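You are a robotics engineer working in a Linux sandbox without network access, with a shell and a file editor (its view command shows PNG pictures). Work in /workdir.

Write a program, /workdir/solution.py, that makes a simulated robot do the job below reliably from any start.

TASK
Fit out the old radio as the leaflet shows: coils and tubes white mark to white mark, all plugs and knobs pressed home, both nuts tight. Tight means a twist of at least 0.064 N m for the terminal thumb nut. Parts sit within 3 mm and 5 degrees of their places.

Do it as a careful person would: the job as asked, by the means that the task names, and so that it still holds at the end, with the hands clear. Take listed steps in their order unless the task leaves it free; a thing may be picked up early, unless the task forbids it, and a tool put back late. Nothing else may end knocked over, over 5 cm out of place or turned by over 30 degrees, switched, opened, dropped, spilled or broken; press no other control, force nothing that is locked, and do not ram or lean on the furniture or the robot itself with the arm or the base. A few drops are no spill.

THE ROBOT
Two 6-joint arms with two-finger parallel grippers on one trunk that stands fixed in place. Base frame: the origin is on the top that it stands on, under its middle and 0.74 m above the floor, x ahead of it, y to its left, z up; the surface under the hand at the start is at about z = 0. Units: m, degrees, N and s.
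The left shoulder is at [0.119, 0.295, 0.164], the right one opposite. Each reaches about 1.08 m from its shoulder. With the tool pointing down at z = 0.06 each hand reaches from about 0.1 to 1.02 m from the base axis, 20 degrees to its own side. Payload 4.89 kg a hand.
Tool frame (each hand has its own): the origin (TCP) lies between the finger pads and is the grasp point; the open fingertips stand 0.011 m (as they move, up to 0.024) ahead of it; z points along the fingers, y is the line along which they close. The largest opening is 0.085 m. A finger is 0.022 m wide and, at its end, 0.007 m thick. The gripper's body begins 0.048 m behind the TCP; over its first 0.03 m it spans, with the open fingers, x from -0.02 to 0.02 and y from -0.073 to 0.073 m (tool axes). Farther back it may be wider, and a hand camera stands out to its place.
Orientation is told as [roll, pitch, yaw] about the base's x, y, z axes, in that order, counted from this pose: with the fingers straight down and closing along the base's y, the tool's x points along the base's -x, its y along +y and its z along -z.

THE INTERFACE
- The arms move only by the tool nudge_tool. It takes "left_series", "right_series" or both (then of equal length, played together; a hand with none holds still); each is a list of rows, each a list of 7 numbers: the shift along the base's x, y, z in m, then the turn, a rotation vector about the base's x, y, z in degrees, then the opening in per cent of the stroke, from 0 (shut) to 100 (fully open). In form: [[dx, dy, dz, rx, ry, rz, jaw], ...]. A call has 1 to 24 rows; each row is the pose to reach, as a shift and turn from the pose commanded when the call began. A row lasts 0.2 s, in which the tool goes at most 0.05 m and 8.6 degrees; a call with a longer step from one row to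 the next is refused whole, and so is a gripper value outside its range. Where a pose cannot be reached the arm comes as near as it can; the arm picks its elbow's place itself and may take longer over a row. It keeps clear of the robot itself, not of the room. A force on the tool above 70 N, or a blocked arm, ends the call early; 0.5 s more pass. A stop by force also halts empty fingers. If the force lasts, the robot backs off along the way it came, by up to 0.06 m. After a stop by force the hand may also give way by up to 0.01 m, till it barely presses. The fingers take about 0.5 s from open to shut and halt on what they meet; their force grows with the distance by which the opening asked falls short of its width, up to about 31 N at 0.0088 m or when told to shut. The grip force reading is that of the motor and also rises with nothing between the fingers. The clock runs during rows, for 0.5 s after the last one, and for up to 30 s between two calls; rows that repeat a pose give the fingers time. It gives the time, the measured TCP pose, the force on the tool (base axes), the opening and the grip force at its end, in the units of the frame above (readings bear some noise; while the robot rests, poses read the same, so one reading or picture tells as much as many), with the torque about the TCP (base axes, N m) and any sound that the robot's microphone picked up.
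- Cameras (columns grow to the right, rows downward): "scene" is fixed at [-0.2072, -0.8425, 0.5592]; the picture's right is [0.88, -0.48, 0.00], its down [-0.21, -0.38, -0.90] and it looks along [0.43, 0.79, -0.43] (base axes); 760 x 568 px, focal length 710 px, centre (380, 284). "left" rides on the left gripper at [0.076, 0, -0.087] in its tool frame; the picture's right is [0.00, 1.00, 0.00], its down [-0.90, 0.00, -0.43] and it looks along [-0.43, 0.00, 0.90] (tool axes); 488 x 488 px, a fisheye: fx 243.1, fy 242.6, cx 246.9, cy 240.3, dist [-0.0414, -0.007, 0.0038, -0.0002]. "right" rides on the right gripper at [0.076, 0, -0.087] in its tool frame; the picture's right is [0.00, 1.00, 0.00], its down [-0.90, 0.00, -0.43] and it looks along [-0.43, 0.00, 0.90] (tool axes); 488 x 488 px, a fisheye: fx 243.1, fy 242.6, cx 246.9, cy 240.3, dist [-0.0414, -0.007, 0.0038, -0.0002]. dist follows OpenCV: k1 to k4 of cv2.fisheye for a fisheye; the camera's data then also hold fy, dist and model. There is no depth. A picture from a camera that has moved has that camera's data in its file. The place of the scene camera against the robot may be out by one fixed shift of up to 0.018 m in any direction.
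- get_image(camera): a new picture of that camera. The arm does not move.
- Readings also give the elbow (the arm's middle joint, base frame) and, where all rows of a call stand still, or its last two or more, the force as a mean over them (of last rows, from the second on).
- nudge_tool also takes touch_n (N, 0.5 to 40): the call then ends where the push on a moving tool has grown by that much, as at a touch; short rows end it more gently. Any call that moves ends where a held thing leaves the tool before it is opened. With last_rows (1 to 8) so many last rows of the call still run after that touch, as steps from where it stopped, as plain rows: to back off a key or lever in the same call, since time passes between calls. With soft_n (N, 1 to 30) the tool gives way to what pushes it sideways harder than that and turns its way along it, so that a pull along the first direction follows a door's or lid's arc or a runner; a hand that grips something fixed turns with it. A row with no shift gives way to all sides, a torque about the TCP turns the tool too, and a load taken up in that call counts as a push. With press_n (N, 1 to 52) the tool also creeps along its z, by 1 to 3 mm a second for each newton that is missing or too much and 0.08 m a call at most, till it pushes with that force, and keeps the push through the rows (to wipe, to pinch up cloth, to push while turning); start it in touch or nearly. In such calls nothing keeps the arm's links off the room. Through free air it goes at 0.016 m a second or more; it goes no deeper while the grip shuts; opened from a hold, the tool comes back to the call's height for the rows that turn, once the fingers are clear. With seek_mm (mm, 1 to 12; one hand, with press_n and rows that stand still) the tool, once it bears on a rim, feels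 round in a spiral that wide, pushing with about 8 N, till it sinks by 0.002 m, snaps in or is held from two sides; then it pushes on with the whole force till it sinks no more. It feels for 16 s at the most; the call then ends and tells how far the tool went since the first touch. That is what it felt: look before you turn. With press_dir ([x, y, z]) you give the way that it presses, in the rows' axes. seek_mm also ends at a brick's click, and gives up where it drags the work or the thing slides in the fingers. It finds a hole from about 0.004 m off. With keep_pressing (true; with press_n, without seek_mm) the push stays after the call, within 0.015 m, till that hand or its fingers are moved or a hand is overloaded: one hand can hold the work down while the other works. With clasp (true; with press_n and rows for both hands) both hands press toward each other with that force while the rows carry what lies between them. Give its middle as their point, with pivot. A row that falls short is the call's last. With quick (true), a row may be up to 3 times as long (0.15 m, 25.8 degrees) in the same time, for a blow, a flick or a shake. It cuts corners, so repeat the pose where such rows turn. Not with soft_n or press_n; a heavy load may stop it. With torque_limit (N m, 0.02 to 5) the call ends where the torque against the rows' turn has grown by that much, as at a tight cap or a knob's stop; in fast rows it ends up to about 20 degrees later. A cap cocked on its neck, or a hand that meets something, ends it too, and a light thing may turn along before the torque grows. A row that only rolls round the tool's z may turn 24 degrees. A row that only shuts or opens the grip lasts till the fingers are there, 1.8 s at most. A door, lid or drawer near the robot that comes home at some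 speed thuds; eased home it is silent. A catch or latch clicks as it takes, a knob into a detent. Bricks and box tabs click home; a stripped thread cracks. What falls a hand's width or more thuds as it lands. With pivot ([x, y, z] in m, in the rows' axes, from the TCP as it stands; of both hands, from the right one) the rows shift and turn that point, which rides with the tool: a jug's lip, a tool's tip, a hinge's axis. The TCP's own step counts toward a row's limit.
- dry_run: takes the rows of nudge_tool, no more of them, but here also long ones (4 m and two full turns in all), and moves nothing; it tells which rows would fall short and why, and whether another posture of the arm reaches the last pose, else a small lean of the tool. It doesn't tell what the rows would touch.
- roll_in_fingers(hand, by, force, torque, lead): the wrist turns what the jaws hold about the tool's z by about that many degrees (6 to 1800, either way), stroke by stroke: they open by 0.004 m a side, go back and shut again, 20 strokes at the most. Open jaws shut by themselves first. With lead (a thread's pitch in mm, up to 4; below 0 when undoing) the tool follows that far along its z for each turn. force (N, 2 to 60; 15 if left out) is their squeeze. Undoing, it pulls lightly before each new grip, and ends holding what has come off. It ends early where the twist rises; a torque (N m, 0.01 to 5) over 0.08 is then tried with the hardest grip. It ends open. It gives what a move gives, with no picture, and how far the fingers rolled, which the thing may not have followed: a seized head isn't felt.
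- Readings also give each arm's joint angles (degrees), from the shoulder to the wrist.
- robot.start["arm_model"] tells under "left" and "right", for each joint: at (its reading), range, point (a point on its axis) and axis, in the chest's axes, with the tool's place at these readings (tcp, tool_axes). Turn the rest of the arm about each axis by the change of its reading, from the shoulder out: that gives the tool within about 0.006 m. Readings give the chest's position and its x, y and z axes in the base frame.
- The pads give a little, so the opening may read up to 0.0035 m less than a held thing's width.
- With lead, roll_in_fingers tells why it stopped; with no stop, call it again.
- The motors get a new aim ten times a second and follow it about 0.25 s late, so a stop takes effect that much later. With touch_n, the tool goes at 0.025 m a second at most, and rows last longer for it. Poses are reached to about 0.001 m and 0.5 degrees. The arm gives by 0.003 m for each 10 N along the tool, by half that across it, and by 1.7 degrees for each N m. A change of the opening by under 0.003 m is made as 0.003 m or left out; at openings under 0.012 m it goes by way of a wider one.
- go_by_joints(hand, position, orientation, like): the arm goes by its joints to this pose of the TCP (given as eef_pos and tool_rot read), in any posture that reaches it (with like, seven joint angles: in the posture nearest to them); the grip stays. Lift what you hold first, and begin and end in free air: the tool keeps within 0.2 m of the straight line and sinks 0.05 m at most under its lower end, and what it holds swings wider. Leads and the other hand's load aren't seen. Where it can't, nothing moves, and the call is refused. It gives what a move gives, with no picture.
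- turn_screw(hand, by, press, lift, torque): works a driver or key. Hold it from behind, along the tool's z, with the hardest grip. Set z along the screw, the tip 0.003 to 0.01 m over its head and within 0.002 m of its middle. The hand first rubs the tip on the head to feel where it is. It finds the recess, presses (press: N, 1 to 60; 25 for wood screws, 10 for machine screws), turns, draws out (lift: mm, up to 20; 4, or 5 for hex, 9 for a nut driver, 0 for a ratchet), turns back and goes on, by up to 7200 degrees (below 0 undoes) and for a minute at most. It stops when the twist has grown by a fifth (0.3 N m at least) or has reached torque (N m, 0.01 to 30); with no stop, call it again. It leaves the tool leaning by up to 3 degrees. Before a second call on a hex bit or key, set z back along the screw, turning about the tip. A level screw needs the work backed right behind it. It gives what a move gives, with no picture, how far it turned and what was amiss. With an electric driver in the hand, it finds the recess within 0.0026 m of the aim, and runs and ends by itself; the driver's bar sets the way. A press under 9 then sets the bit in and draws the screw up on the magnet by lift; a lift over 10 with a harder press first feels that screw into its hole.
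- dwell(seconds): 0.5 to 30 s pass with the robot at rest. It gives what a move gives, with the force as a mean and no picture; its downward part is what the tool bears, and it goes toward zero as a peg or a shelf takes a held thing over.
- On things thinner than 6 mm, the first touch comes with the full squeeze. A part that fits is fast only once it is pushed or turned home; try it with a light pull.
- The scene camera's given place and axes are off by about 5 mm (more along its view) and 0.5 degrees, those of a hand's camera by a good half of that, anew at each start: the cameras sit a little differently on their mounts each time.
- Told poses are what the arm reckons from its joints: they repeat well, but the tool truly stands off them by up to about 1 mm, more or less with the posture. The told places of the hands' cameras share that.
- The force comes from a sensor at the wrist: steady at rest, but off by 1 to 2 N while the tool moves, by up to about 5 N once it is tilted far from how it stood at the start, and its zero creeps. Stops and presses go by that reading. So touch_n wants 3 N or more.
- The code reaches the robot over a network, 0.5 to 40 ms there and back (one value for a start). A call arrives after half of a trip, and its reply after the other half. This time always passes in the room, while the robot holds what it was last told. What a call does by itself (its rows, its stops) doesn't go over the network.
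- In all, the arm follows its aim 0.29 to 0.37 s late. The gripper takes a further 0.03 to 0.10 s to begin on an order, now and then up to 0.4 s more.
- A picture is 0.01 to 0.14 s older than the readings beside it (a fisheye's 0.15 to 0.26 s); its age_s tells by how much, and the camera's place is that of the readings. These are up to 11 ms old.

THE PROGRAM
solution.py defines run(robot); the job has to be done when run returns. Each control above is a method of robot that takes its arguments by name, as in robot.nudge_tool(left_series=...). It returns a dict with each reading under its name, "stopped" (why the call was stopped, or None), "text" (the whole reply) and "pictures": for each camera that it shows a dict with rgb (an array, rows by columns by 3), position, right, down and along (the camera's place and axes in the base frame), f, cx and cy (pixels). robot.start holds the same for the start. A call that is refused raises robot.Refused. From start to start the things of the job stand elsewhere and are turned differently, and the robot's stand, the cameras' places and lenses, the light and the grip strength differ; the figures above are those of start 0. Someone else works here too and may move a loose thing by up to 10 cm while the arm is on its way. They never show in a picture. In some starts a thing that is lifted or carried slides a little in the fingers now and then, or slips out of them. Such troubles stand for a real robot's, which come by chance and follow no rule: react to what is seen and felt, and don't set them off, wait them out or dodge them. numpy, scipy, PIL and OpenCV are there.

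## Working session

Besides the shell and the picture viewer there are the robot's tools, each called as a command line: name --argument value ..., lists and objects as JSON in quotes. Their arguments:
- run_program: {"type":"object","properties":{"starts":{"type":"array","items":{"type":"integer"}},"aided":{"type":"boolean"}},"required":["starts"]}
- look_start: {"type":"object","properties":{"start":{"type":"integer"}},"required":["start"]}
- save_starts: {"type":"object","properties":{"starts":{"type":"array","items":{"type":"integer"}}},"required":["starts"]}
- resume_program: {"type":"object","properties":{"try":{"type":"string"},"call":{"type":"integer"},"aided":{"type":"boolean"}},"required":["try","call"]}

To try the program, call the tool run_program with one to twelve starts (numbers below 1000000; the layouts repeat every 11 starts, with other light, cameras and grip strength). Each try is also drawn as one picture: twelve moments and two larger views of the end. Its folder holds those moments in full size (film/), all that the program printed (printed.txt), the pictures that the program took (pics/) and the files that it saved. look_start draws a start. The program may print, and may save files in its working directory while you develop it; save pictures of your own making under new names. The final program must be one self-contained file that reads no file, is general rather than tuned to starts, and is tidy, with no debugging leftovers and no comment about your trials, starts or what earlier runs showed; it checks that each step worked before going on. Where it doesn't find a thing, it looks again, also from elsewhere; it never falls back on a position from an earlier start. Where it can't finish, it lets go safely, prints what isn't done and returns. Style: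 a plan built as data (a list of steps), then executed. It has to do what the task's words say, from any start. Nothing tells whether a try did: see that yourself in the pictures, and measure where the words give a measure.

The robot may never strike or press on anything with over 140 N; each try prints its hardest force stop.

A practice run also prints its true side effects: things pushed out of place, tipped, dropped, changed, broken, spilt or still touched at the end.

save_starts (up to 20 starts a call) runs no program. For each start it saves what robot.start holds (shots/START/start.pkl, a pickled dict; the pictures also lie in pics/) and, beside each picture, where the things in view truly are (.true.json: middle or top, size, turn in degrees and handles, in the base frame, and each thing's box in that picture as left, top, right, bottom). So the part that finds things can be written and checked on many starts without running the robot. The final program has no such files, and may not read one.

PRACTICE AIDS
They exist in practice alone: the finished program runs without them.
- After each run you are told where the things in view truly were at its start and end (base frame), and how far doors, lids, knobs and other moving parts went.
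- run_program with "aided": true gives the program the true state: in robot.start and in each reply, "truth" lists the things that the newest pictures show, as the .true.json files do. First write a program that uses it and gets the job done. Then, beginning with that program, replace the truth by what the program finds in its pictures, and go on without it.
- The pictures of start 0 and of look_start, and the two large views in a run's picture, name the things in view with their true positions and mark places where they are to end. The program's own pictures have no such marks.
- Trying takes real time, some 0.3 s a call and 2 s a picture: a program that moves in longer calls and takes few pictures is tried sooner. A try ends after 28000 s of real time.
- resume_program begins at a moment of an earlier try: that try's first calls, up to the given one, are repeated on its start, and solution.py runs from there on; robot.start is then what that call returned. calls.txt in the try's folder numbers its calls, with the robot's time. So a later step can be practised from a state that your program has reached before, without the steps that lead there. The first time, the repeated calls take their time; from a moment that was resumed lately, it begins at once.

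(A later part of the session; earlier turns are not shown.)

```bash
cd /workdir && cat dev/d3_hands.py
```

```text
# ---------------------------------------------------------------------------------------------
# Picking up, handing over and inspecting
# ---------------------------------------------------------------------------------------------

MEETINGS = list(itertools.product((0.2, 0.25), (0.33, 0.29, 0.37), (0, -0.06, 0.06), (45, 32, 58)))
LOOK_ROUND = (-150, -90, -30, 30, 90, 150)  # wrist angles at which a plug is shown to the other hand
SWINGS = (0, 12, -12, 25, -25, 40, -40, 55, -55, 70, -70, 85, -85)  # how a plug may have turned in the fingers
LANDING_TILTS = (0, 20, 40, 95, 180)
SHOVE = 0.035
PINCH = 0.012  # how far ahead of the TCP the pads bear


@dataclass
class Hold:
    """A part in a hand: its pose in the tool frame, and what is to happen to it next."""
    hand: str
    kind: Kind
    grip: np.ndarray
    stage: str


def centred(grip):
    """Where a part ends up when the jaws close on it; its x axis then faces a hand that is beside it."""
    beside = abs(grip[2, 2]) < 0.75
    return frame(grip[:3, 3] * (1, 0, 1), grip[:3, 2] * (1, 0, 1), -Z if beside else X)


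def swung(grip, vector):
    """The pose of a held plug after it has turned about the spot where the fingers pinch it."""
    pinch = pose(apply(grip, Z * ((PINCH * Z - grip[:3, 3]) @ grip[:3, 2])))
    return pinch @ pose(axes=turn(vector)) @ inverse(pinch) @ grip


def viewpoint(kind, place):
    """From where the free hand looks at a plug's pins and base."""
    return backed(place @ side_grip(kind.base * MM), 0.04)


def find_mark(kind, grip, views, carrier):
    """The angle about a plug's axis at which its white mark is, or None.

    Glare runs along the whole base, the mark only along its lower part.
    """
    angles = np.arange(0, 360, 2)
    out = np.stack([np.cos(np.radians(angles)), np.sin(np.radians(angles)), 0 * angles], -1)
    points = out[:, None] * kind.base / 2 * MM + np.array([5, 8, 11, 14, 18.5, 20, 21.5])[:, None] * Z * MM
    score = np.zeros(len(angles))
    for view in views:
        relative = inverse(view.place(carrier)) @ grip
        facing = (out * unit((inverse(relative)[:3, 3] - points[:, 2]) * (1, 1, 0))).sum(-1)
        white = view.sample(view.tone, view.pixels(apply(relative, points))).min(-1)
        contrast = np.clip(white[:, :4].min(1) - white[:, 4:].mean(1), 0, None)
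        score += contrast * np.clip(3 * facing - 0.8, 0, 1)
    score = ndimage.uniform_filter1d(score, 11, mode="wrap")
    best = angles[score.argmax()]
    return float(best) if score.max() > 1 + 1.5 * score[abs(wrap(angles - best)) > 40].max() else None


class Handler:
    """Brings a part from the bench into a grip from above in which its pose is known."""

    def __init__(self, body, scene):
        self.body, self.scene = body, scene
        self.hold, self.lost_at = None, None
        self.suitable, self.failed = HANDS, []

    def note(self, hand, kind, grip, stage):
        self.hold = Hold(hand, kind, grip, stage)
        self.body.load = {hand: kind.balls(grip), other(hand): None}

    def shut(self, hand, width):
        """Close the jaws on something of about that width; if there is nothing, open them again."""
        before = self.body.jaw[hand]
        self.body.grip(hand, 0)
        found = abs(self.body.gap(hand) - width) < 0.0055
        if not found:
            self.body.grip(hand, before)
        return found

    def give_up(self):
        """From now on the part no longer counts as held."""
        self.body.load[self.hold.hand], self.hold = None, None

    def let_go(self, spare=0.01):
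        hand = self.hold.hand
        self.give_up()
        self.body.grip(hand, self.body.gap(hand) + spare)

    def lose(self, part):
        """From now on it is not known where the part is."""
        self.lost_at = part.place
        self.scene.forget(part)

    def notice_loss(self):
        if self.hold and (self.body.gap(self.hold.hand) < 0.008 or self.body.squeeze(self.hold.hand) < 5):
            print(f"The {self.hold.kind.name} has slipped out of the {self.hold.hand} hand.")
            self.lost_at = self.body.tool(self.hold.hand) @ self.hold.grip
            self.let_go(0.02)

    def refit(self, views, sigma, grip=None):
        """The held part's pose in the tool frame as the views show it, and the support for that."""
        hold = self.hold
        start = hold.grip if grip is None else grip
        return fit(hold.kind.shape, start, views, sigma, (9, 6, 4, 3, 2, 1.5), hold.hand)[:2]

    def locate(self, views):
        """The same for a plug that is held from the side, where it can swing between the fingers."""
        fits = []
        for angle in SWINGS:
            fits.append(self.refit(views, [0.005, 0.001, 0.005, 1, 8, 0], swung(self.hold.grip, Y * angle)))
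            if fits[0][1] > 0.4:
                break
        best = max(fits, key=lambda entry: entry[1])
        return best if best[1] > max(0.45, fits[0][1] + 0.12) else fits[0]

    def approach(self, grasp):
        """Hover over a part and look at it closely; returns the corrected grasp pose."""
        body, part, hand, tool = self.body, grasp.part, grasp.hand, grasp.tool
        body.jaw[hand] = grasp.width + grasp.spare
        for _ in range(3):
            body.travel(hand, backed(tool, HOVER), [tool])
            before = part.place
            if not self.scene.confirm(part, self.scene.look(hand)):
                self.lose(part)
                raise Trouble("it is no longer where it was seen")
            tool = part.place @ inverse(before) @ tool
            if body.leeway(hand, [backed(tool, HOVER), tool], body.jaw[hand], [part]) < -0.004:
                raise Trouble("there is no room for the fingers")
            if norm(part.middle - part.kind.middle(before)) < 0.003:
                return tool
        raise Trouble("its place is not clear")

    def choose(self, kind, wanted):
        """A grasp for a part of the kind. One that has fallen comes first, as it may be in the way."""
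        if self.lost_at is not None or self.scene.missing([kind]):
            self.scene.search(kind, wanted, self.lost_at)
            self.lost_at = None
        parts = [part for part in self.scene.loose if part.kind is kind]
        for some in ([part for part in parts if part.fallen], parts):
            grasp = best_grasp(self.body, some, self.suitable, self.failed)
            if grasp is not None:
                self.failed.append(grasp)
                return grasp
        if parts:
            self.shove(max(parts, key=lambda part: part.fallen))
        raise Trouble("the fingers cannot get round it" if parts else "it was not found")

    def shove(self, part):
        """Push a part toward free space with the shut fingertips."""
        body, skin, balls, options = self.body, apply(part.place, part.kind.skin), part.kind.balls(part.place), []
        for angle, depth, yaw, hand in itertools.product(range(0, 360, 30), (0.018, 0.007), (90, -90), HANDS):
            way, level = turn(Z * angle) @ X, max(skin[:, 2].max() - depth, 0.003)
            behind = ((part.middle - skin[skin[:, 2] > level - 0.006]) @ way).max() + 0.01
            start = pointing_down((*(part.middle - behind * way)[:2], level + finger_reach(0)), angle + yaw)
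            poses = [backed(start, HOVER), start, shifted(start, SHOVE * way)]
            space = body.room.gap(balls + np.outer((0.5, 1), (*SHOVE * way, 0))[:, None], [part])
            if body.leeway(hand, poses, 0, [part]) > 0.001:
                options.append((space.sum() + depth / 10 - norm(poses[2][:2, 3] - (0.3, 0)) / 10, hand, poses))
        self.lose(part)
        if options:
            _, hand, poses = max(options, key=lambda option: option[0])
            body.jaw[hand] = 0
            self.scene.add(part)
            body.travel(hand, poses[0], poses[1:])
            self.lose(part)
            if body.feel(hand, poses[1]) < 0.002:
                body.feel(hand, poses[2], 10, 0.015)
            body.glide(hand, backed(body.aim[hand], HOVER))

    def pick(self, kind, wanted):
        body, grasp = self.body, self.choose(kind, wanted)
        hand, part, tool = grasp.hand, grasp.part, self.approach(grasp)
        body.settle(hand, backed(tool, 0.045))
        if body.feel(hand, tool) < 0.0025 and self.shut(hand, grasp.width):
            self.scene.forget(part)
            stage = "lay down" if not grasp.direct else "hand over" if kind.base else "fit"
            self.note(hand, kind, centred(inverse(body.tool(hand)) @ part.place), stage)
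            if part.fallen and body.held_down(hand, 15):
                self.let_go(grasp.spare)
        if self.hold is None:
            self.lose(part)
            body.glide(hand, backed(tool, HOVER))
            raise Trouble("the fingers did not get it")
        lifted = max(backed(tool, HOVER), shifted(tool, HOVER * Z),
                     key=lambda end: min(body.leeway(hand, [blend(tool, end, 0.15), end]), 0.003))
        body.glide(hand, lifted, 0.08)

    def landings(self, tilt):
        """The ways to bring the held part down on a free spot at a tilt, best first: its pose and the tool's."""
        body, kind, grip = self.body, self.hold.kind, self.hold.grip
        fingers, here = hand_balls(body.gap(self.hold.hand)), body.tool(self.hold.hand)
        spots = [(x, y, body.room.gap(np.array([[[x, y, 0.02, 0.055]]]))[0])
                 for x, y in itertools.product(np.arange(0.2, 0.48, 0.03), np.arange(-0.51, 0.5, 0.03))]
        options = []
        for angle, spin in itertools.product(range(0, 360, 45), (0, 180)):
            place = kind.resting(np.zeros(2), angle) if tilt == kind.tilt else kind.tipped(np.zeros(2), angle, tilt)
            tool = spun(place, spin) @ inverse(grip)
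            lift = max(0.001 - lowest(fingers, tool), 0)
            if lift < 0.007 and angle_between(tool[:3, 2], -Z) < 66:
                swing = apart(here, tool)[1]
                options += [(norm(here[:2, 3] - (x, y)) + swing / 1000 - 15 * space, shifted(place, (x, y, 0)),
                             shifted(tool, (x, y, lift))) for x, y, space in spots if space > -0.01]
        return [option[1:] for option in sorted(options, key=lambda option: option[0])]

    def lay_down(self):
        """Lay the held part on the mat, as nearly the right way up as the hand can.

        A plug comes in aslant, in case it hangs.
        """
        body, hand, kind = self.body, self.hold.hand, self.hold.kind
        tilts = (kind.tilt,) if kind.base else LANDING_TILTS
        for tilt, place, tool in ((tilt, *landing) for tilt in tilts for landing in self.landings(tilt)):
            way = [shifted(tool, 0.09 * (Z + place[:3, 2]) if kind.base else HOVER * Z), shifted(tool, 0.022 * Z), tool]
            again = place @ side_grip(kind.base * MM) if kind.base else pose(place[:3, 3]) @ top_grip(kind, 0)
            if (body.leeway(hand, way) > 0.009 and body.leeway(hand, [tool, shifted(tool, HOVER * Z)], STROKE) > 0.009
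                    and max(body.leeway(h, [backed(again, HOVER), again], 0.055) for h in self.suitable) > 0.009):
                break
        else:
            raise Trouble("there is no free spot to lay it down")
        body.travel(hand, way[0], way[1:])
        body.glide(hand, way[1], 0.05)
        body.feel(hand, shifted(tool, -0.002 * Z), 12 if kind.base else 5, 0.015)
        self.let_go(0.016)
        if tilt == kind.tilt:
            self.scene.add(Part(kind, place))
        else:
            self.lost_at = place
        body.glide(hand, shifted(tool, HOVER * Z))

    def meeting(self, kind, top_hand, base_grip=None):
        """A pose for a plug between the hands: one comes from its top, the other from its +x side."""
        body, base_hand = self.body, other(top_hand)
        for height, x, y, rise in MEETINGS:
            axis = turn(X * rise) @ Y * (1, 1 if top_hand == "left" else -1, 1)
            place = frame((x, y, height), axis, Z)
            top, looking = place @ top_grip(kind), viewpoint(kind, place)
            giving = looking if base_grip is None else place @ inverse(base_grip)
            ways = [(top_hand, [backed(top, 0.09), top]), (base_hand, [giving, backed(giving, 0.04)]),
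                    (base_hand, [looking, backed(looking, 0.05)])]
            if all(body.leeway(hand, poses, STROKE) > 0.006 for hand, poses in ways):
                return place
        raise Trouble("the hands find no place to meet")

    def hand_over(self):
        """The other hand takes the plug by its top."""
        body, scene, hold = self.body, self.scene, self.hold
        giver, taker, kind = hold.hand, other(hold.hand), hold.kind
        place = self.meeting(kind, taker, hold.grip)
        body.travel(giver, place @ inverse(hold.grip))
        body.jaw[taker] = kind.width * MM + 0.022
        body.travel(taker, backed(place @ top_grip(kind), 0.09), alone=False)
        grip, support = self.locate([scene.look(giver), scene.look(taker)])
        hold.stage, body.load[giver] = "lay down", np.vstack([body.load[giver], kind.balls(grip)])
        if support < 0.25 or apart(grip, hold.grip)[1] > 30:
            raise Trouble("it does not lie in the fingers as it should")
        place = body.tool(giver) @ grip
        tool = place @ top_grip(kind)
        body.glide(taker, backed(tool, 0.06))
        if body.feel(taker, tool, 7) > 0.004 or not self.shut(taker, kind.width * MM):
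            body.glide(taker, backed(tool, 0.09))
            raise Trouble("the other hand missed it")
        self.note(taker, kind, centred(inverse(body.tool(taker)) @ place), "inspect")
        body.grip(giver, 0.058)
        body.glide(giver, backed(body.aim[giver], 0.04))

    def present(self):
        """Hold the plug in front of the free hand's camera."""
        body, hand, kind = self.body, self.hold.hand, self.hold.kind
        place = frame(*(body.tool(hand) @ self.hold.grip)[:3, [3, 2]].T, Z)
        if place[2, 2] > 0.9 or body.leeway(other(hand), [viewpoint(kind, place)], STROKE) < 0:
            place = self.meeting(kind, hand)
            body.travel(hand, place @ top_grip(kind))
        body.jaw[other(hand)] = STROKE
        body.travel(other(hand), viewpoint(kind, place), alone=False)

    def show(self, wrists):
        """The free hand's views of the plug at some angles of the wrist that holds it."""
        views = []
        for wrist in wrists:
            self.body.face(self.hold.hand, wrist)
            views.append(self.scene.look(other(self.hold.hand)))
        return views

    def inspect(self):
        """Turn the plug before the free hand's camera to find its pose and its white mark.

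        If it slides meanwhile, only the last two views count.
        """
        body, hold = self.body, self.hold
        hand, kind, fits = hold.hand, hold.kind, []

        def fitted(shape, start, views):
            sigma, slack = [0.003] * 3 + [4, 4, 5], [0.0015] * 3 + [0.1] * 3
            return fit(shape, start, views, sigma, (8, 5, 3, 2, 1.5, 1.5), hand, slack)[:2]

        self.present()
        views = self.show(LOOK_ROUND)
        for angle in SWINGS[:5]:
            fits.append(fitted(kind.shape, swung(hold.grip, Y * angle), views))
            if fits[-1][1] > 0.5:
                break
        grip = max(fits, key=lambda entry: entry[1])[0]
        angle = find_mark(kind, grip, views, hand)
        if angle is None:
            raise Trouble("its white mark was not found")
        grip = spun(grip, angle)
        eye = heading((inverse(grip) @ views[-1].place(hand))[:3, 3])
        views += self.show(sorted((wrap(body.wrist_after(hand, aside - eye)) for aside in (-38, 38)), reverse=True))
        body.glide(other(hand), backed(body.aim[other(hand)], 0.05))
        whole, latest = (fitted(keyed(kind.shape), grip, some) for some in (views, views[-2:]))
        grip, support = latest if norm(kind.tip(latest[0]) - kind.tip(whole[0])) > 0.0013 else whole
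        if support < 0.3:
            raise Trouble("its pose in the fingers is not clear")
        self.note(hand, kind, grip, "fit")

    def hand_back(self):
        """The free hand takes the plug by its base again, turned so that the next grip will differ."""
        body, hold = self.body, self.hold
        giver, taker, kind = hold.hand, other(hold.hand), hold.kind
        self.present()
        facing = heading(body.tool(giver)[:3, :3].T @ body.tool(taker)[:3, 2])
        body.face(giver, body.wrist_after(giver, facing + 60))
        place = frame(*(body.tool(giver) @ hold.grip)[:3, [3, 2]].T, Z)
        tool = place @ side_grip(kind.base * MM)
        body.grip(taker, 0.055)
        if body.feel(taker, tool, 7) > 0.004 or not self.shut(taker, kind.base * MM):
            body.glide(taker, backed(tool, 0.06))
            raise Trouble("the other hand missed it")
        self.note(taker, kind, centred(inverse(body.tool(taker)) @ place), "hand over")
        body.grip(giver, 0.058)
        body.glide(giver, backed(body.aim[giver], 0.09))
```

```bash
cd /workdir && cat dev/d4_job.py; cat dev/h_log.py
```

```text
# ---------------------------------------------------------------------------------------------
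# The job
# ---------------------------------------------------------------------------------------------

SEEK, PUSH, FIRM_PUSHES = 9, (23, 28), (34, 45)  # newtons: feeling for the seat, in the fingers, on the top
TWIST, PITCH = 0.11, 0.8  # for the thumb nuts: N m and mm
RUN_DOWN = 1500, 4300  # the least and the most degrees by which a nut turns till it is tight
ABOVE = 0.055
SETBACKS = 6, 20  # a step is given up after so many of one sort, or of all sorts together


@dataclass(eq=False)
class Step:
    """A part of this kind is to go to `seat` in the radio's frame: `start` sets it on, `finish` makes it fast."""
    name: str
    kind: Kind
    seat: np.ndarray
    start: str
    finish: str


@dataclass
class Seated:
    """A part that stands in its seat, the hand that put it there, and how far it has been turned."""
    part: Part
    hand: str
    tool: np.ndarray
    turned: float = 0.0


def plug_step(kind, socket):
    seat = pose(np.array((*SOCKETS[socket], SOCKET_TOP)) * MM, turn(Z * -90))
    return Step(f"{kind.name} in socket {socket + 1}", kind, seat, "push", "press_home")


def knob_step(kind, shaft):
    at, _, top = DRUMS[shaft]
    return Step(f"{kind.name} on shaft {shaft + 1}", kind, pose(np.array((*at, top + 2.5)) * MM), "push", "press_home")


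def nut_step(post):
    seat = pose(np.array((*POSTS[post], COLLAR_TOP)) * MM)
    return Step(f"thumb nut on terminal {post + 1}", THUMB_NUT, seat, "set_on", "tighten")


PLAN = [
    plug_step(GREEN_COIL, 0),
    plug_step(RED_COIL, 2),
    plug_step(DETECTOR, 3),
    plug_step(AMPLIFIER, 1),
    plug_step(AMPLIFIER, 4),
    plug_step(AMPLIFIER, 5),
    knob_step(TUNING_DIAL, 0),
    knob_step(TUNING_DIAL, 1),
    knob_step(FILAMENT_KNOB, 2),
    nut_step(0),
    nut_step(1),
]


class Job:
    """Works through the steps of a plan, checking each one and trying again where it has to."""

    def __init__(self, robot, plan):
        self.body = Body(robot, Room())
        self.scene = Scene(self.body)
        self.handler = Handler(self.body, self.scene)
        self.to_do, self.seated = list(plan), None

    def wanted(self):
        return [step.kind for step in self.to_do]

    def seat_options(self, step, hand, grip, yaws):
        """The turns of a part about its seat that the hand has room for, best first, each with its way."""
        options = []
        for yaw in yaws:
            tool = self.scene.radio @ spun(step.seat, yaw) @ inverse(grip)
            way = [shifted(tool, ABOVE * Z), tool]
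            way += [spun(tool, swing) for swing in (-150, 0, 150)] if step.finish == "tighten" else []
            leeway = self.body.leeway(hand, way, step.kind.width * MM + 0.01, ["radio"])
            if leeway > -0.003:
                options.append((apart(self.body.aim[hand], tool)[1] - 20000 * min(leeway, 0.015), yaw, way))
        return [option[1:] for option in sorted(options, key=lambda option: option[0])]

    def fetch(self, step):
        """Pick up a part for the step. A plug is picked up by the hand that will not fit it."""
        grip = inverse(top_grip(step.kind))
        fitters = [hand for hand in HANDS if len(self.seat_options(step, hand, grip, range(0, 360, 15))) > 1]
        self.handler.suitable = [other(hand) if step.kind.base else hand for hand in fitters] or HANDS
        self.handler.pick(step.kind, self.wanted())

    def check_grip(self, view):
        """See in the hand's own view whether the part has slid in the fingers, and allow for it."""
        hold = self.handler.hold
        if hold.kind.base:
            grip, support = self.handler.refit([view], [0.003] * 3 + [4, 4, 0])
            eye, tip = CAMERA_MOUNT[:3, 3], hold.kind.tip(hold.grip)
            sight = hold.kind.tip(grip) - eye
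            slip = eye + sight * (tip - eye)[2] / sight[2] - tip
            if support > 0.48 and norm(slip) > 0.002:
                hold.grip = swung(hold.grip, np.degrees(np.cross(Z, slip) / (tip[2] - PINCH)))
        else:
            grip, support = self.handler.refit([view], [0.002, 0.0002, 0.001, 0, 2, 0])
            if support > 0.3 and apart(grip, hold.grip)[0] > 0.0012:
                hold.grip = grip

    def fit(self, step):
        """Carry the held part over its seat, look, and set it on."""
        body, scene, hold = self.body, self.scene, self.handler.hold
        hand, kind = hold.hand, hold.kind
        options = self.seat_options(step, hand, hold.grip, [0] if kind.base else range(0, 360, 15))
        if not options:
            hold.stage = "hand back" if kind.base else "lay down"
            return
        yaw, way = options[0]
        body.travel(hand, way[0], way[1:])
        view = scene.look(hand)
        if not scene.refit_radio(view):
            scene.find_radio()
            raise Trouble("the radio is not where it was seen")
        self.check_grip(view)
        tool = scene.radio @ spun(step.seat, yaw) @ inverse(hold.grip)
        hold.stage, body.heard = "inspect" if kind.base else "lay down", ""
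        try:
            body.settle(hand, shifted(tool, 0.02 * Z), kind.tip(hold.grip))
            getattr(self, step.start)(step, hand, tool)
        finally:
            if self.handler.hold:
                body.glide(hand, shifted(body.aim[hand], 0.04 * Z), 0.04)

    def leave(self, step, hand, tool):
        """From now on the held part counts as standing in its seat."""
        self.handler.give_up()
        self.seated = Seated(Part(step.kind, self.scene.radio @ step.seat), hand, tool)
        self.scene.add(self.seated.part, self.scene.fitted)

    def done(self, step):
        self.to_do.remove(step)
        self.seated = None

    def withdraw(self, hand, width):
        """Open the fingers a little and lift them off the part."""
        self.body.grip(hand, max(self.body.gap(hand), width + 0.009))
        self.body.glide(hand, shifted(self.body.aim[hand], HOVER * Z))

    def push(self, step, hand, tool):
        """Push a plug or a knob onto its seat; `tool` is where the hand is when it is home."""
        body, plug = self.body, bool(step.kind.base)
        force = float(np.clip(body.squeeze(hand), *PUSH))
        left = body.feel(hand, tool, 5, 0.01)
        for seek in (left > 0.005 and not plug, True):
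            if seek:
                body.press(hand, SEEK, seek_mm=3)
            left = body.sink(hand, force, tool[2, 3])
            if body.snapped() or left < 0.007:
                break
        home = body.snapped() and left < 0.006
        if not home and (left > 0.008 or (plug and not body.held_down(hand))):
            raise Trouble("it does not go on its seat")
        self.leave(step, hand, tool)
        if home:
            self.done(step)
        self.withdraw(hand, step.kind.width * MM)

    def press_home(self, step):
        """Press on the top of the seated part with the shut fingers; returns whether it went home."""
        body, hand = self.body, self.seated.hand
        top = apply(self.seated.part.place, Z * (step.kind.length + finger_reach(0)))
        tool = frame(top, -Z, self.seated.tool[:3, 0])
        body.travel(hand, shifted(tool, 0.04 * Z), [tool])
        body.grip(hand, 0)
        body.settle(hand, shifted(tool, 0.015 * Z))
        body.feel(hand, shifted(tool, -0.004 * Z), 5, 0.015)
        for force in FIRM_PUSHES:
            left = body.sink(hand, force, top[2])
            if body.snapped():
                break
        body.glide(hand, shifted(tool, 0.04 * Z))
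        return -0.004 < left < (0.0035 if body.snapped() else 0.002)

    def set_on(self, step, hand, tool):
        """Set a nut on its post; `tool` is where the hand is when the nut is tight."""
        body, hold = self.body, self.handler.hold
        left = body.feel(hand, tool, 4, 0.008)
        for way in ({"soft_n": 2}, {"seek_mm": 3}):
            if left > 0.0065:
                left = body.press(hand, SEEK, **way) - tool[2, 3]
        if left < 0.002:
            hold.grip = hold.kind.reversed(hold.grip)
            raise Trouble("its thread does not catch, so it is turned over")
        if left > 0.0095:
            raise Trouble("it does not go on its post")
        self.leave(step, hand, tool)

    def return_to_seat(self, step):
        """Bring the open fingers round the seated part again, unless they are there."""
        body, hand, tool = self.body, self.seated.hand, shifted(self.seated.tool, 0.004 * Z)
        if apart(body.tool(hand), tool)[0] > 0.012:
            body.grip(hand, step.kind.width * MM + 0.014)
            body.travel(hand, shifted(tool, ABOVE * Z), [tool])
            body.settle(hand, shifted(tool, 0.04 * Z))
            body.feel(hand, tool)

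    def tighten(self, step):
        """Turn the seated nut till the twist is there twice in a row; returns whether it has run down."""
        seated, stops = self.seated, 0
        self.return_to_seat(step)
        for _ in range(10):
            turned, stopped = self.body.roll(seated.hand, 720, PITCH, torque=TWIST)
            seated.turned += turned
            stops = stops + 1 if "rose to the torque" in stopped else 0
            if stops == 2 or seated.turned > RUN_DOWN[1]:
                break
        tight = stops == 2 and seated.turned > RUN_DOWN[0]
        if tight:
            self.withdraw(seated.hand, step.kind.width * MM)
        return tight

    def take_back(self, step):
        """Take a part that cannot be made fast off its seat again."""
        body, handler, seated, kind = self.body, self.handler, self.seated, step.kind
        self.return_to_seat(step)
        there = handler.shut(seated.hand, kind.width * MM)
        for _ in range(5):
            if not (there and step.finish == "tighten" and body.held_down(seated.hand)):
                break
            seated.turned -= abs(body.roll(seated.hand, -720, -PITCH, torque=2 * TWIST)[0])
            body.grip(seated.hand, 0)
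        if body.slide(seated.hand, shifted(body.aim[seated.hand], 0.04 * Z), 0.02, touch_n=30):
            self.withdraw(seated.hand, kind.width * MM)
            raise Trouble("it neither goes home nor comes off")
        self.scene.forget(seated.part)
        self.seated = None
        if there:
            handler.note(seated.hand, kind, inverse(top_grip(kind)), "inspect" if kind.base else "lay down")
        else:
            handler.lost_at = seated.part.place
        raise Trouble("it did not go home")

    def advance(self, step):
        """Do the next thing that the step needs."""
        handler = self.handler
        handler.notice_loss()
        if not self.scene.surveyed:
            self.scene.survey(self.wanted())
        elif self.seated:
            if getattr(self, step.finish)(step):
                self.done(step)
            else:
                self.take_back(step)
        elif handler.hold is None:
            self.fetch(step)
        elif handler.hold.stage == "fit":
            self.fit(step)
        else:
            getattr(handler, handler.hold.stage.replace(" ", "_"))()

    def carry_out(self, step):
        """Returns whether the step was done."""
        setbacks, self.handler.failed = [], []
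        for _ in range(5 * SETBACKS[1]):
            try:
                self.advance(step)
            except Trouble as trouble:
                print(f"{step.name}: {trouble}")
                setbacks.append(str(trouble))
                if setbacks.count(setbacks[-1]) == SETBACKS[0] or len(setbacks) == SETBACKS[1]:
                    break
            if step not in self.to_do:
                break
        return step not in self.to_do

    def clear_away(self):
        """Lay down what is still held and raise both hands."""
        handler = self.handler
        for _ in range(4):
            try:
                handler.notice_loss()
                if handler.hold and handler.hold.kind.base and handler.hold.stage in ("inspect", "fit", "hand back"):
                    handler.hand_back()
                if handler.hold:
                    handler.lay_down()
                for hand in HANDS:
                    self.body.park(hand)
                return
            except Trouble as trouble:
                print(f"Clearing away: {trouble}")


def run(robot):
    job = Job(robot, PLAN)
    for step in PLAN:
        if not job.carry_out(step):
            break
    job.clear_away()
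    for step in job.to_do:
        print(f"Not done: {step.name}")
    if not job.to_do:
        print("The radio is fitted out.")

import sys, os, traceback
LOG=open('log.txt','w',buffering=1); STATE={}
def log(*a): print(*a,file=LOG)
def chain(n=2):
    f=sys._getframe(n); out=[]
    while f and f.f_code.co_name!='carry_out' and len(out)<9:
        if f.f_code.co_name not in ('call','follow','advance','<listcomp>','run','run0','wrapped','slide','<module>'): out.append(f.f_code.co_name)
        f=f.f_back
    return '.'.join(out[::-1])
def r1(v,k=1): return np.round(np.array(v,float),k).tolist()
class Proxy:
    def __init__(s,robot): s.robot=robot; s.n=0; s.start=robot.start; s.Refused=robot.Refused; s.truth=robot.start.get('truth'); s.t0=time.time()
    def __getattr__(s,name):
        def wrapped(**kw):
            r=getattr(s.robot,name)(**kw); s.n+=1; c=chain(); job=STATE.get('job')
            if name=='get_image':
                h=kw['camera']; b=job.body; pic=dict(r['pictures'][h]); pic['rgb']=cv2.imencode('.png',np.asarray(pic['rgb'],np.uint8))[1]
                hold=job.handler.hold; sc=job.scene
                os.makedirs('v',exist_ok=True)
                pickle.dump({'pic':pic,'hand':h,'tool':{k:b.tool(k) for k in HANDS},'gap':{k:b.gap(k) for k in HANDS},'joints':{k:b.joints(k) for k in HANDS},'truth':r.get('truth'),'tag':c,'mounts':dict(sc.mounts),'mats':dict(sc.mats),'radio':sc.radio,'holder':sc.holder,
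                  'hold':hold and (hold.hand,hold.kind.name,hold.grip,hold.stage),'loose':[(p.kind.name,p.place) for p in sc.loose],'fitted':[(p.kind.name,p.place) for p in sc.fitted]},open(f'v/{s.n:04d}.pkl','wb'))
                s.truth=r.get('truth'); log(s.n,c,'IMG',h); return r
            h=kw.get('hand') or ('left' if 'left_series' in kw else 'right')
            o={k:v for k,v in kw.items() if not k.endswith('series') and k!='hand'}
            ex={k:v for k,v in r.items() if k not in ('text','pictures','truth','stopped') and not k.startswith(('left_','right_','chest','time','stopped in')) and 'allow a turn' not in k and v is not None}
            notes=[l for l in r['text'].split('\n') if not l.startswith(('left_','right_','chest','time','stopped in','heard','truth')) and 'allow a turn' not in l]
            log(s.n,c,h[0],f"t={r['time_s']}",r1(np.array(r[h+'_eef_pos'])*1000),r[h+'_tool_rot'],'F',r[h+'_force'],'g',round(r[h+'_finger_gap']*1000,1),r[h+'_grip_force'],o or '',('STOP '+r['stopped'][:110]) if r['stopped'] else '',r.get('heard') or '',' | '.join(notes)[:500])
            return r
        return wrapped
_fit=fit
def fit(shape,place,views,sigma,*a,**k):
    r=_fit(shape,place,views,sigma,*a,**k); c=chain()
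    if 'find_parts' not in c and 'find_board' not in c and 'judge_fallen' not in c:
        d=inverse(place)@r[0]; log('   fit',c,f'sup {r[1]:.2f}','d',r1(d[:3,3]*1000),r1(turn_vector(d[:3,:3])),'cam',r1(r[2]*[1e3,1e3,1e3,1,1,1],2) if abs(r[2]).max()>1e-7 else '')
    return r
_carry=Job.carry_out
def carry_out(self,step):
    log('=====',step.name,'wall',round(time.time()-self.body.robot.t0)); return _carry(self,step)
Job.carry_out=carry_out
_init=Job.__init__
def init(self,robot,plan): _init(self,robot,plan); STATE['job']=self
Job.__init__=init
_print=print
def print(*a,**k):
    if 'file' not in k: _print('!!',*a,file=LOG)
    _print(*a,**k)
_approach=Handler.approach
def approach(self,g):
    log('   grasp',g.part.kind.name,g.hand,'direct' if g.direct else 'INDIRECT','at',r1(g.part.middle*1000),'tilt',round(angle_between(g.tool[:3,2],-Z)),'w',round(g.width*1000,1),'spare',g.spare); return _approach(self,g)
Handler.approach=approach
_judge=judge_fallen
def judge_fallen(kind,place,evidence,solids):
    m,p=_judge(kind,place,evidence,solids); c=chain()
    if m>0.6 or 'examine' in c: log('   judge',c[-30:],kind.name,f'{m:.2f}',r1(kind.middle(p)*1000),'tilt',round(angle_between(p[:3,2],Z)),'truth',[(r1(np.array(t['centre'])*1000),t['tilt']) for t in STATE['job'].body.robot.truth or [] if norm(np.array(t['centre'])-kind.middle(p))<0.02 and t['name'][-4:]==kind.name[-4:]][:1])
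    return m,p
_note=Handler.note
def note(self,hand,kind,grip,stage):
    log('   hold',hand,kind.name,stage,r1(grip[:3,3]*1000),'axis',r1(grip[:3,2],3),'x',round(heading(grip[:3,0]),1)); _note(self,hand,kind,grip,stage)
Handler.note=note
for _n in ('push','set_on'):
    def _w(f):
        def wrapped(self,step,hand,tool): log('   home tool',r1(tool[:3,3]*1000)); return f(self,step,hand,tool)
        return wrapped
    setattr(Job,_n,_w(getattr(Job,_n)))
run0=run
def run(robot):
    p=Proxy(robot)
    try: run0(p)
    except Exception: log(traceback.format_exc()); raise
    _print('wall',round(time.time()-p.t0),'sim',STATE['job'].body.state['time_s'],'calls',p.n)
```

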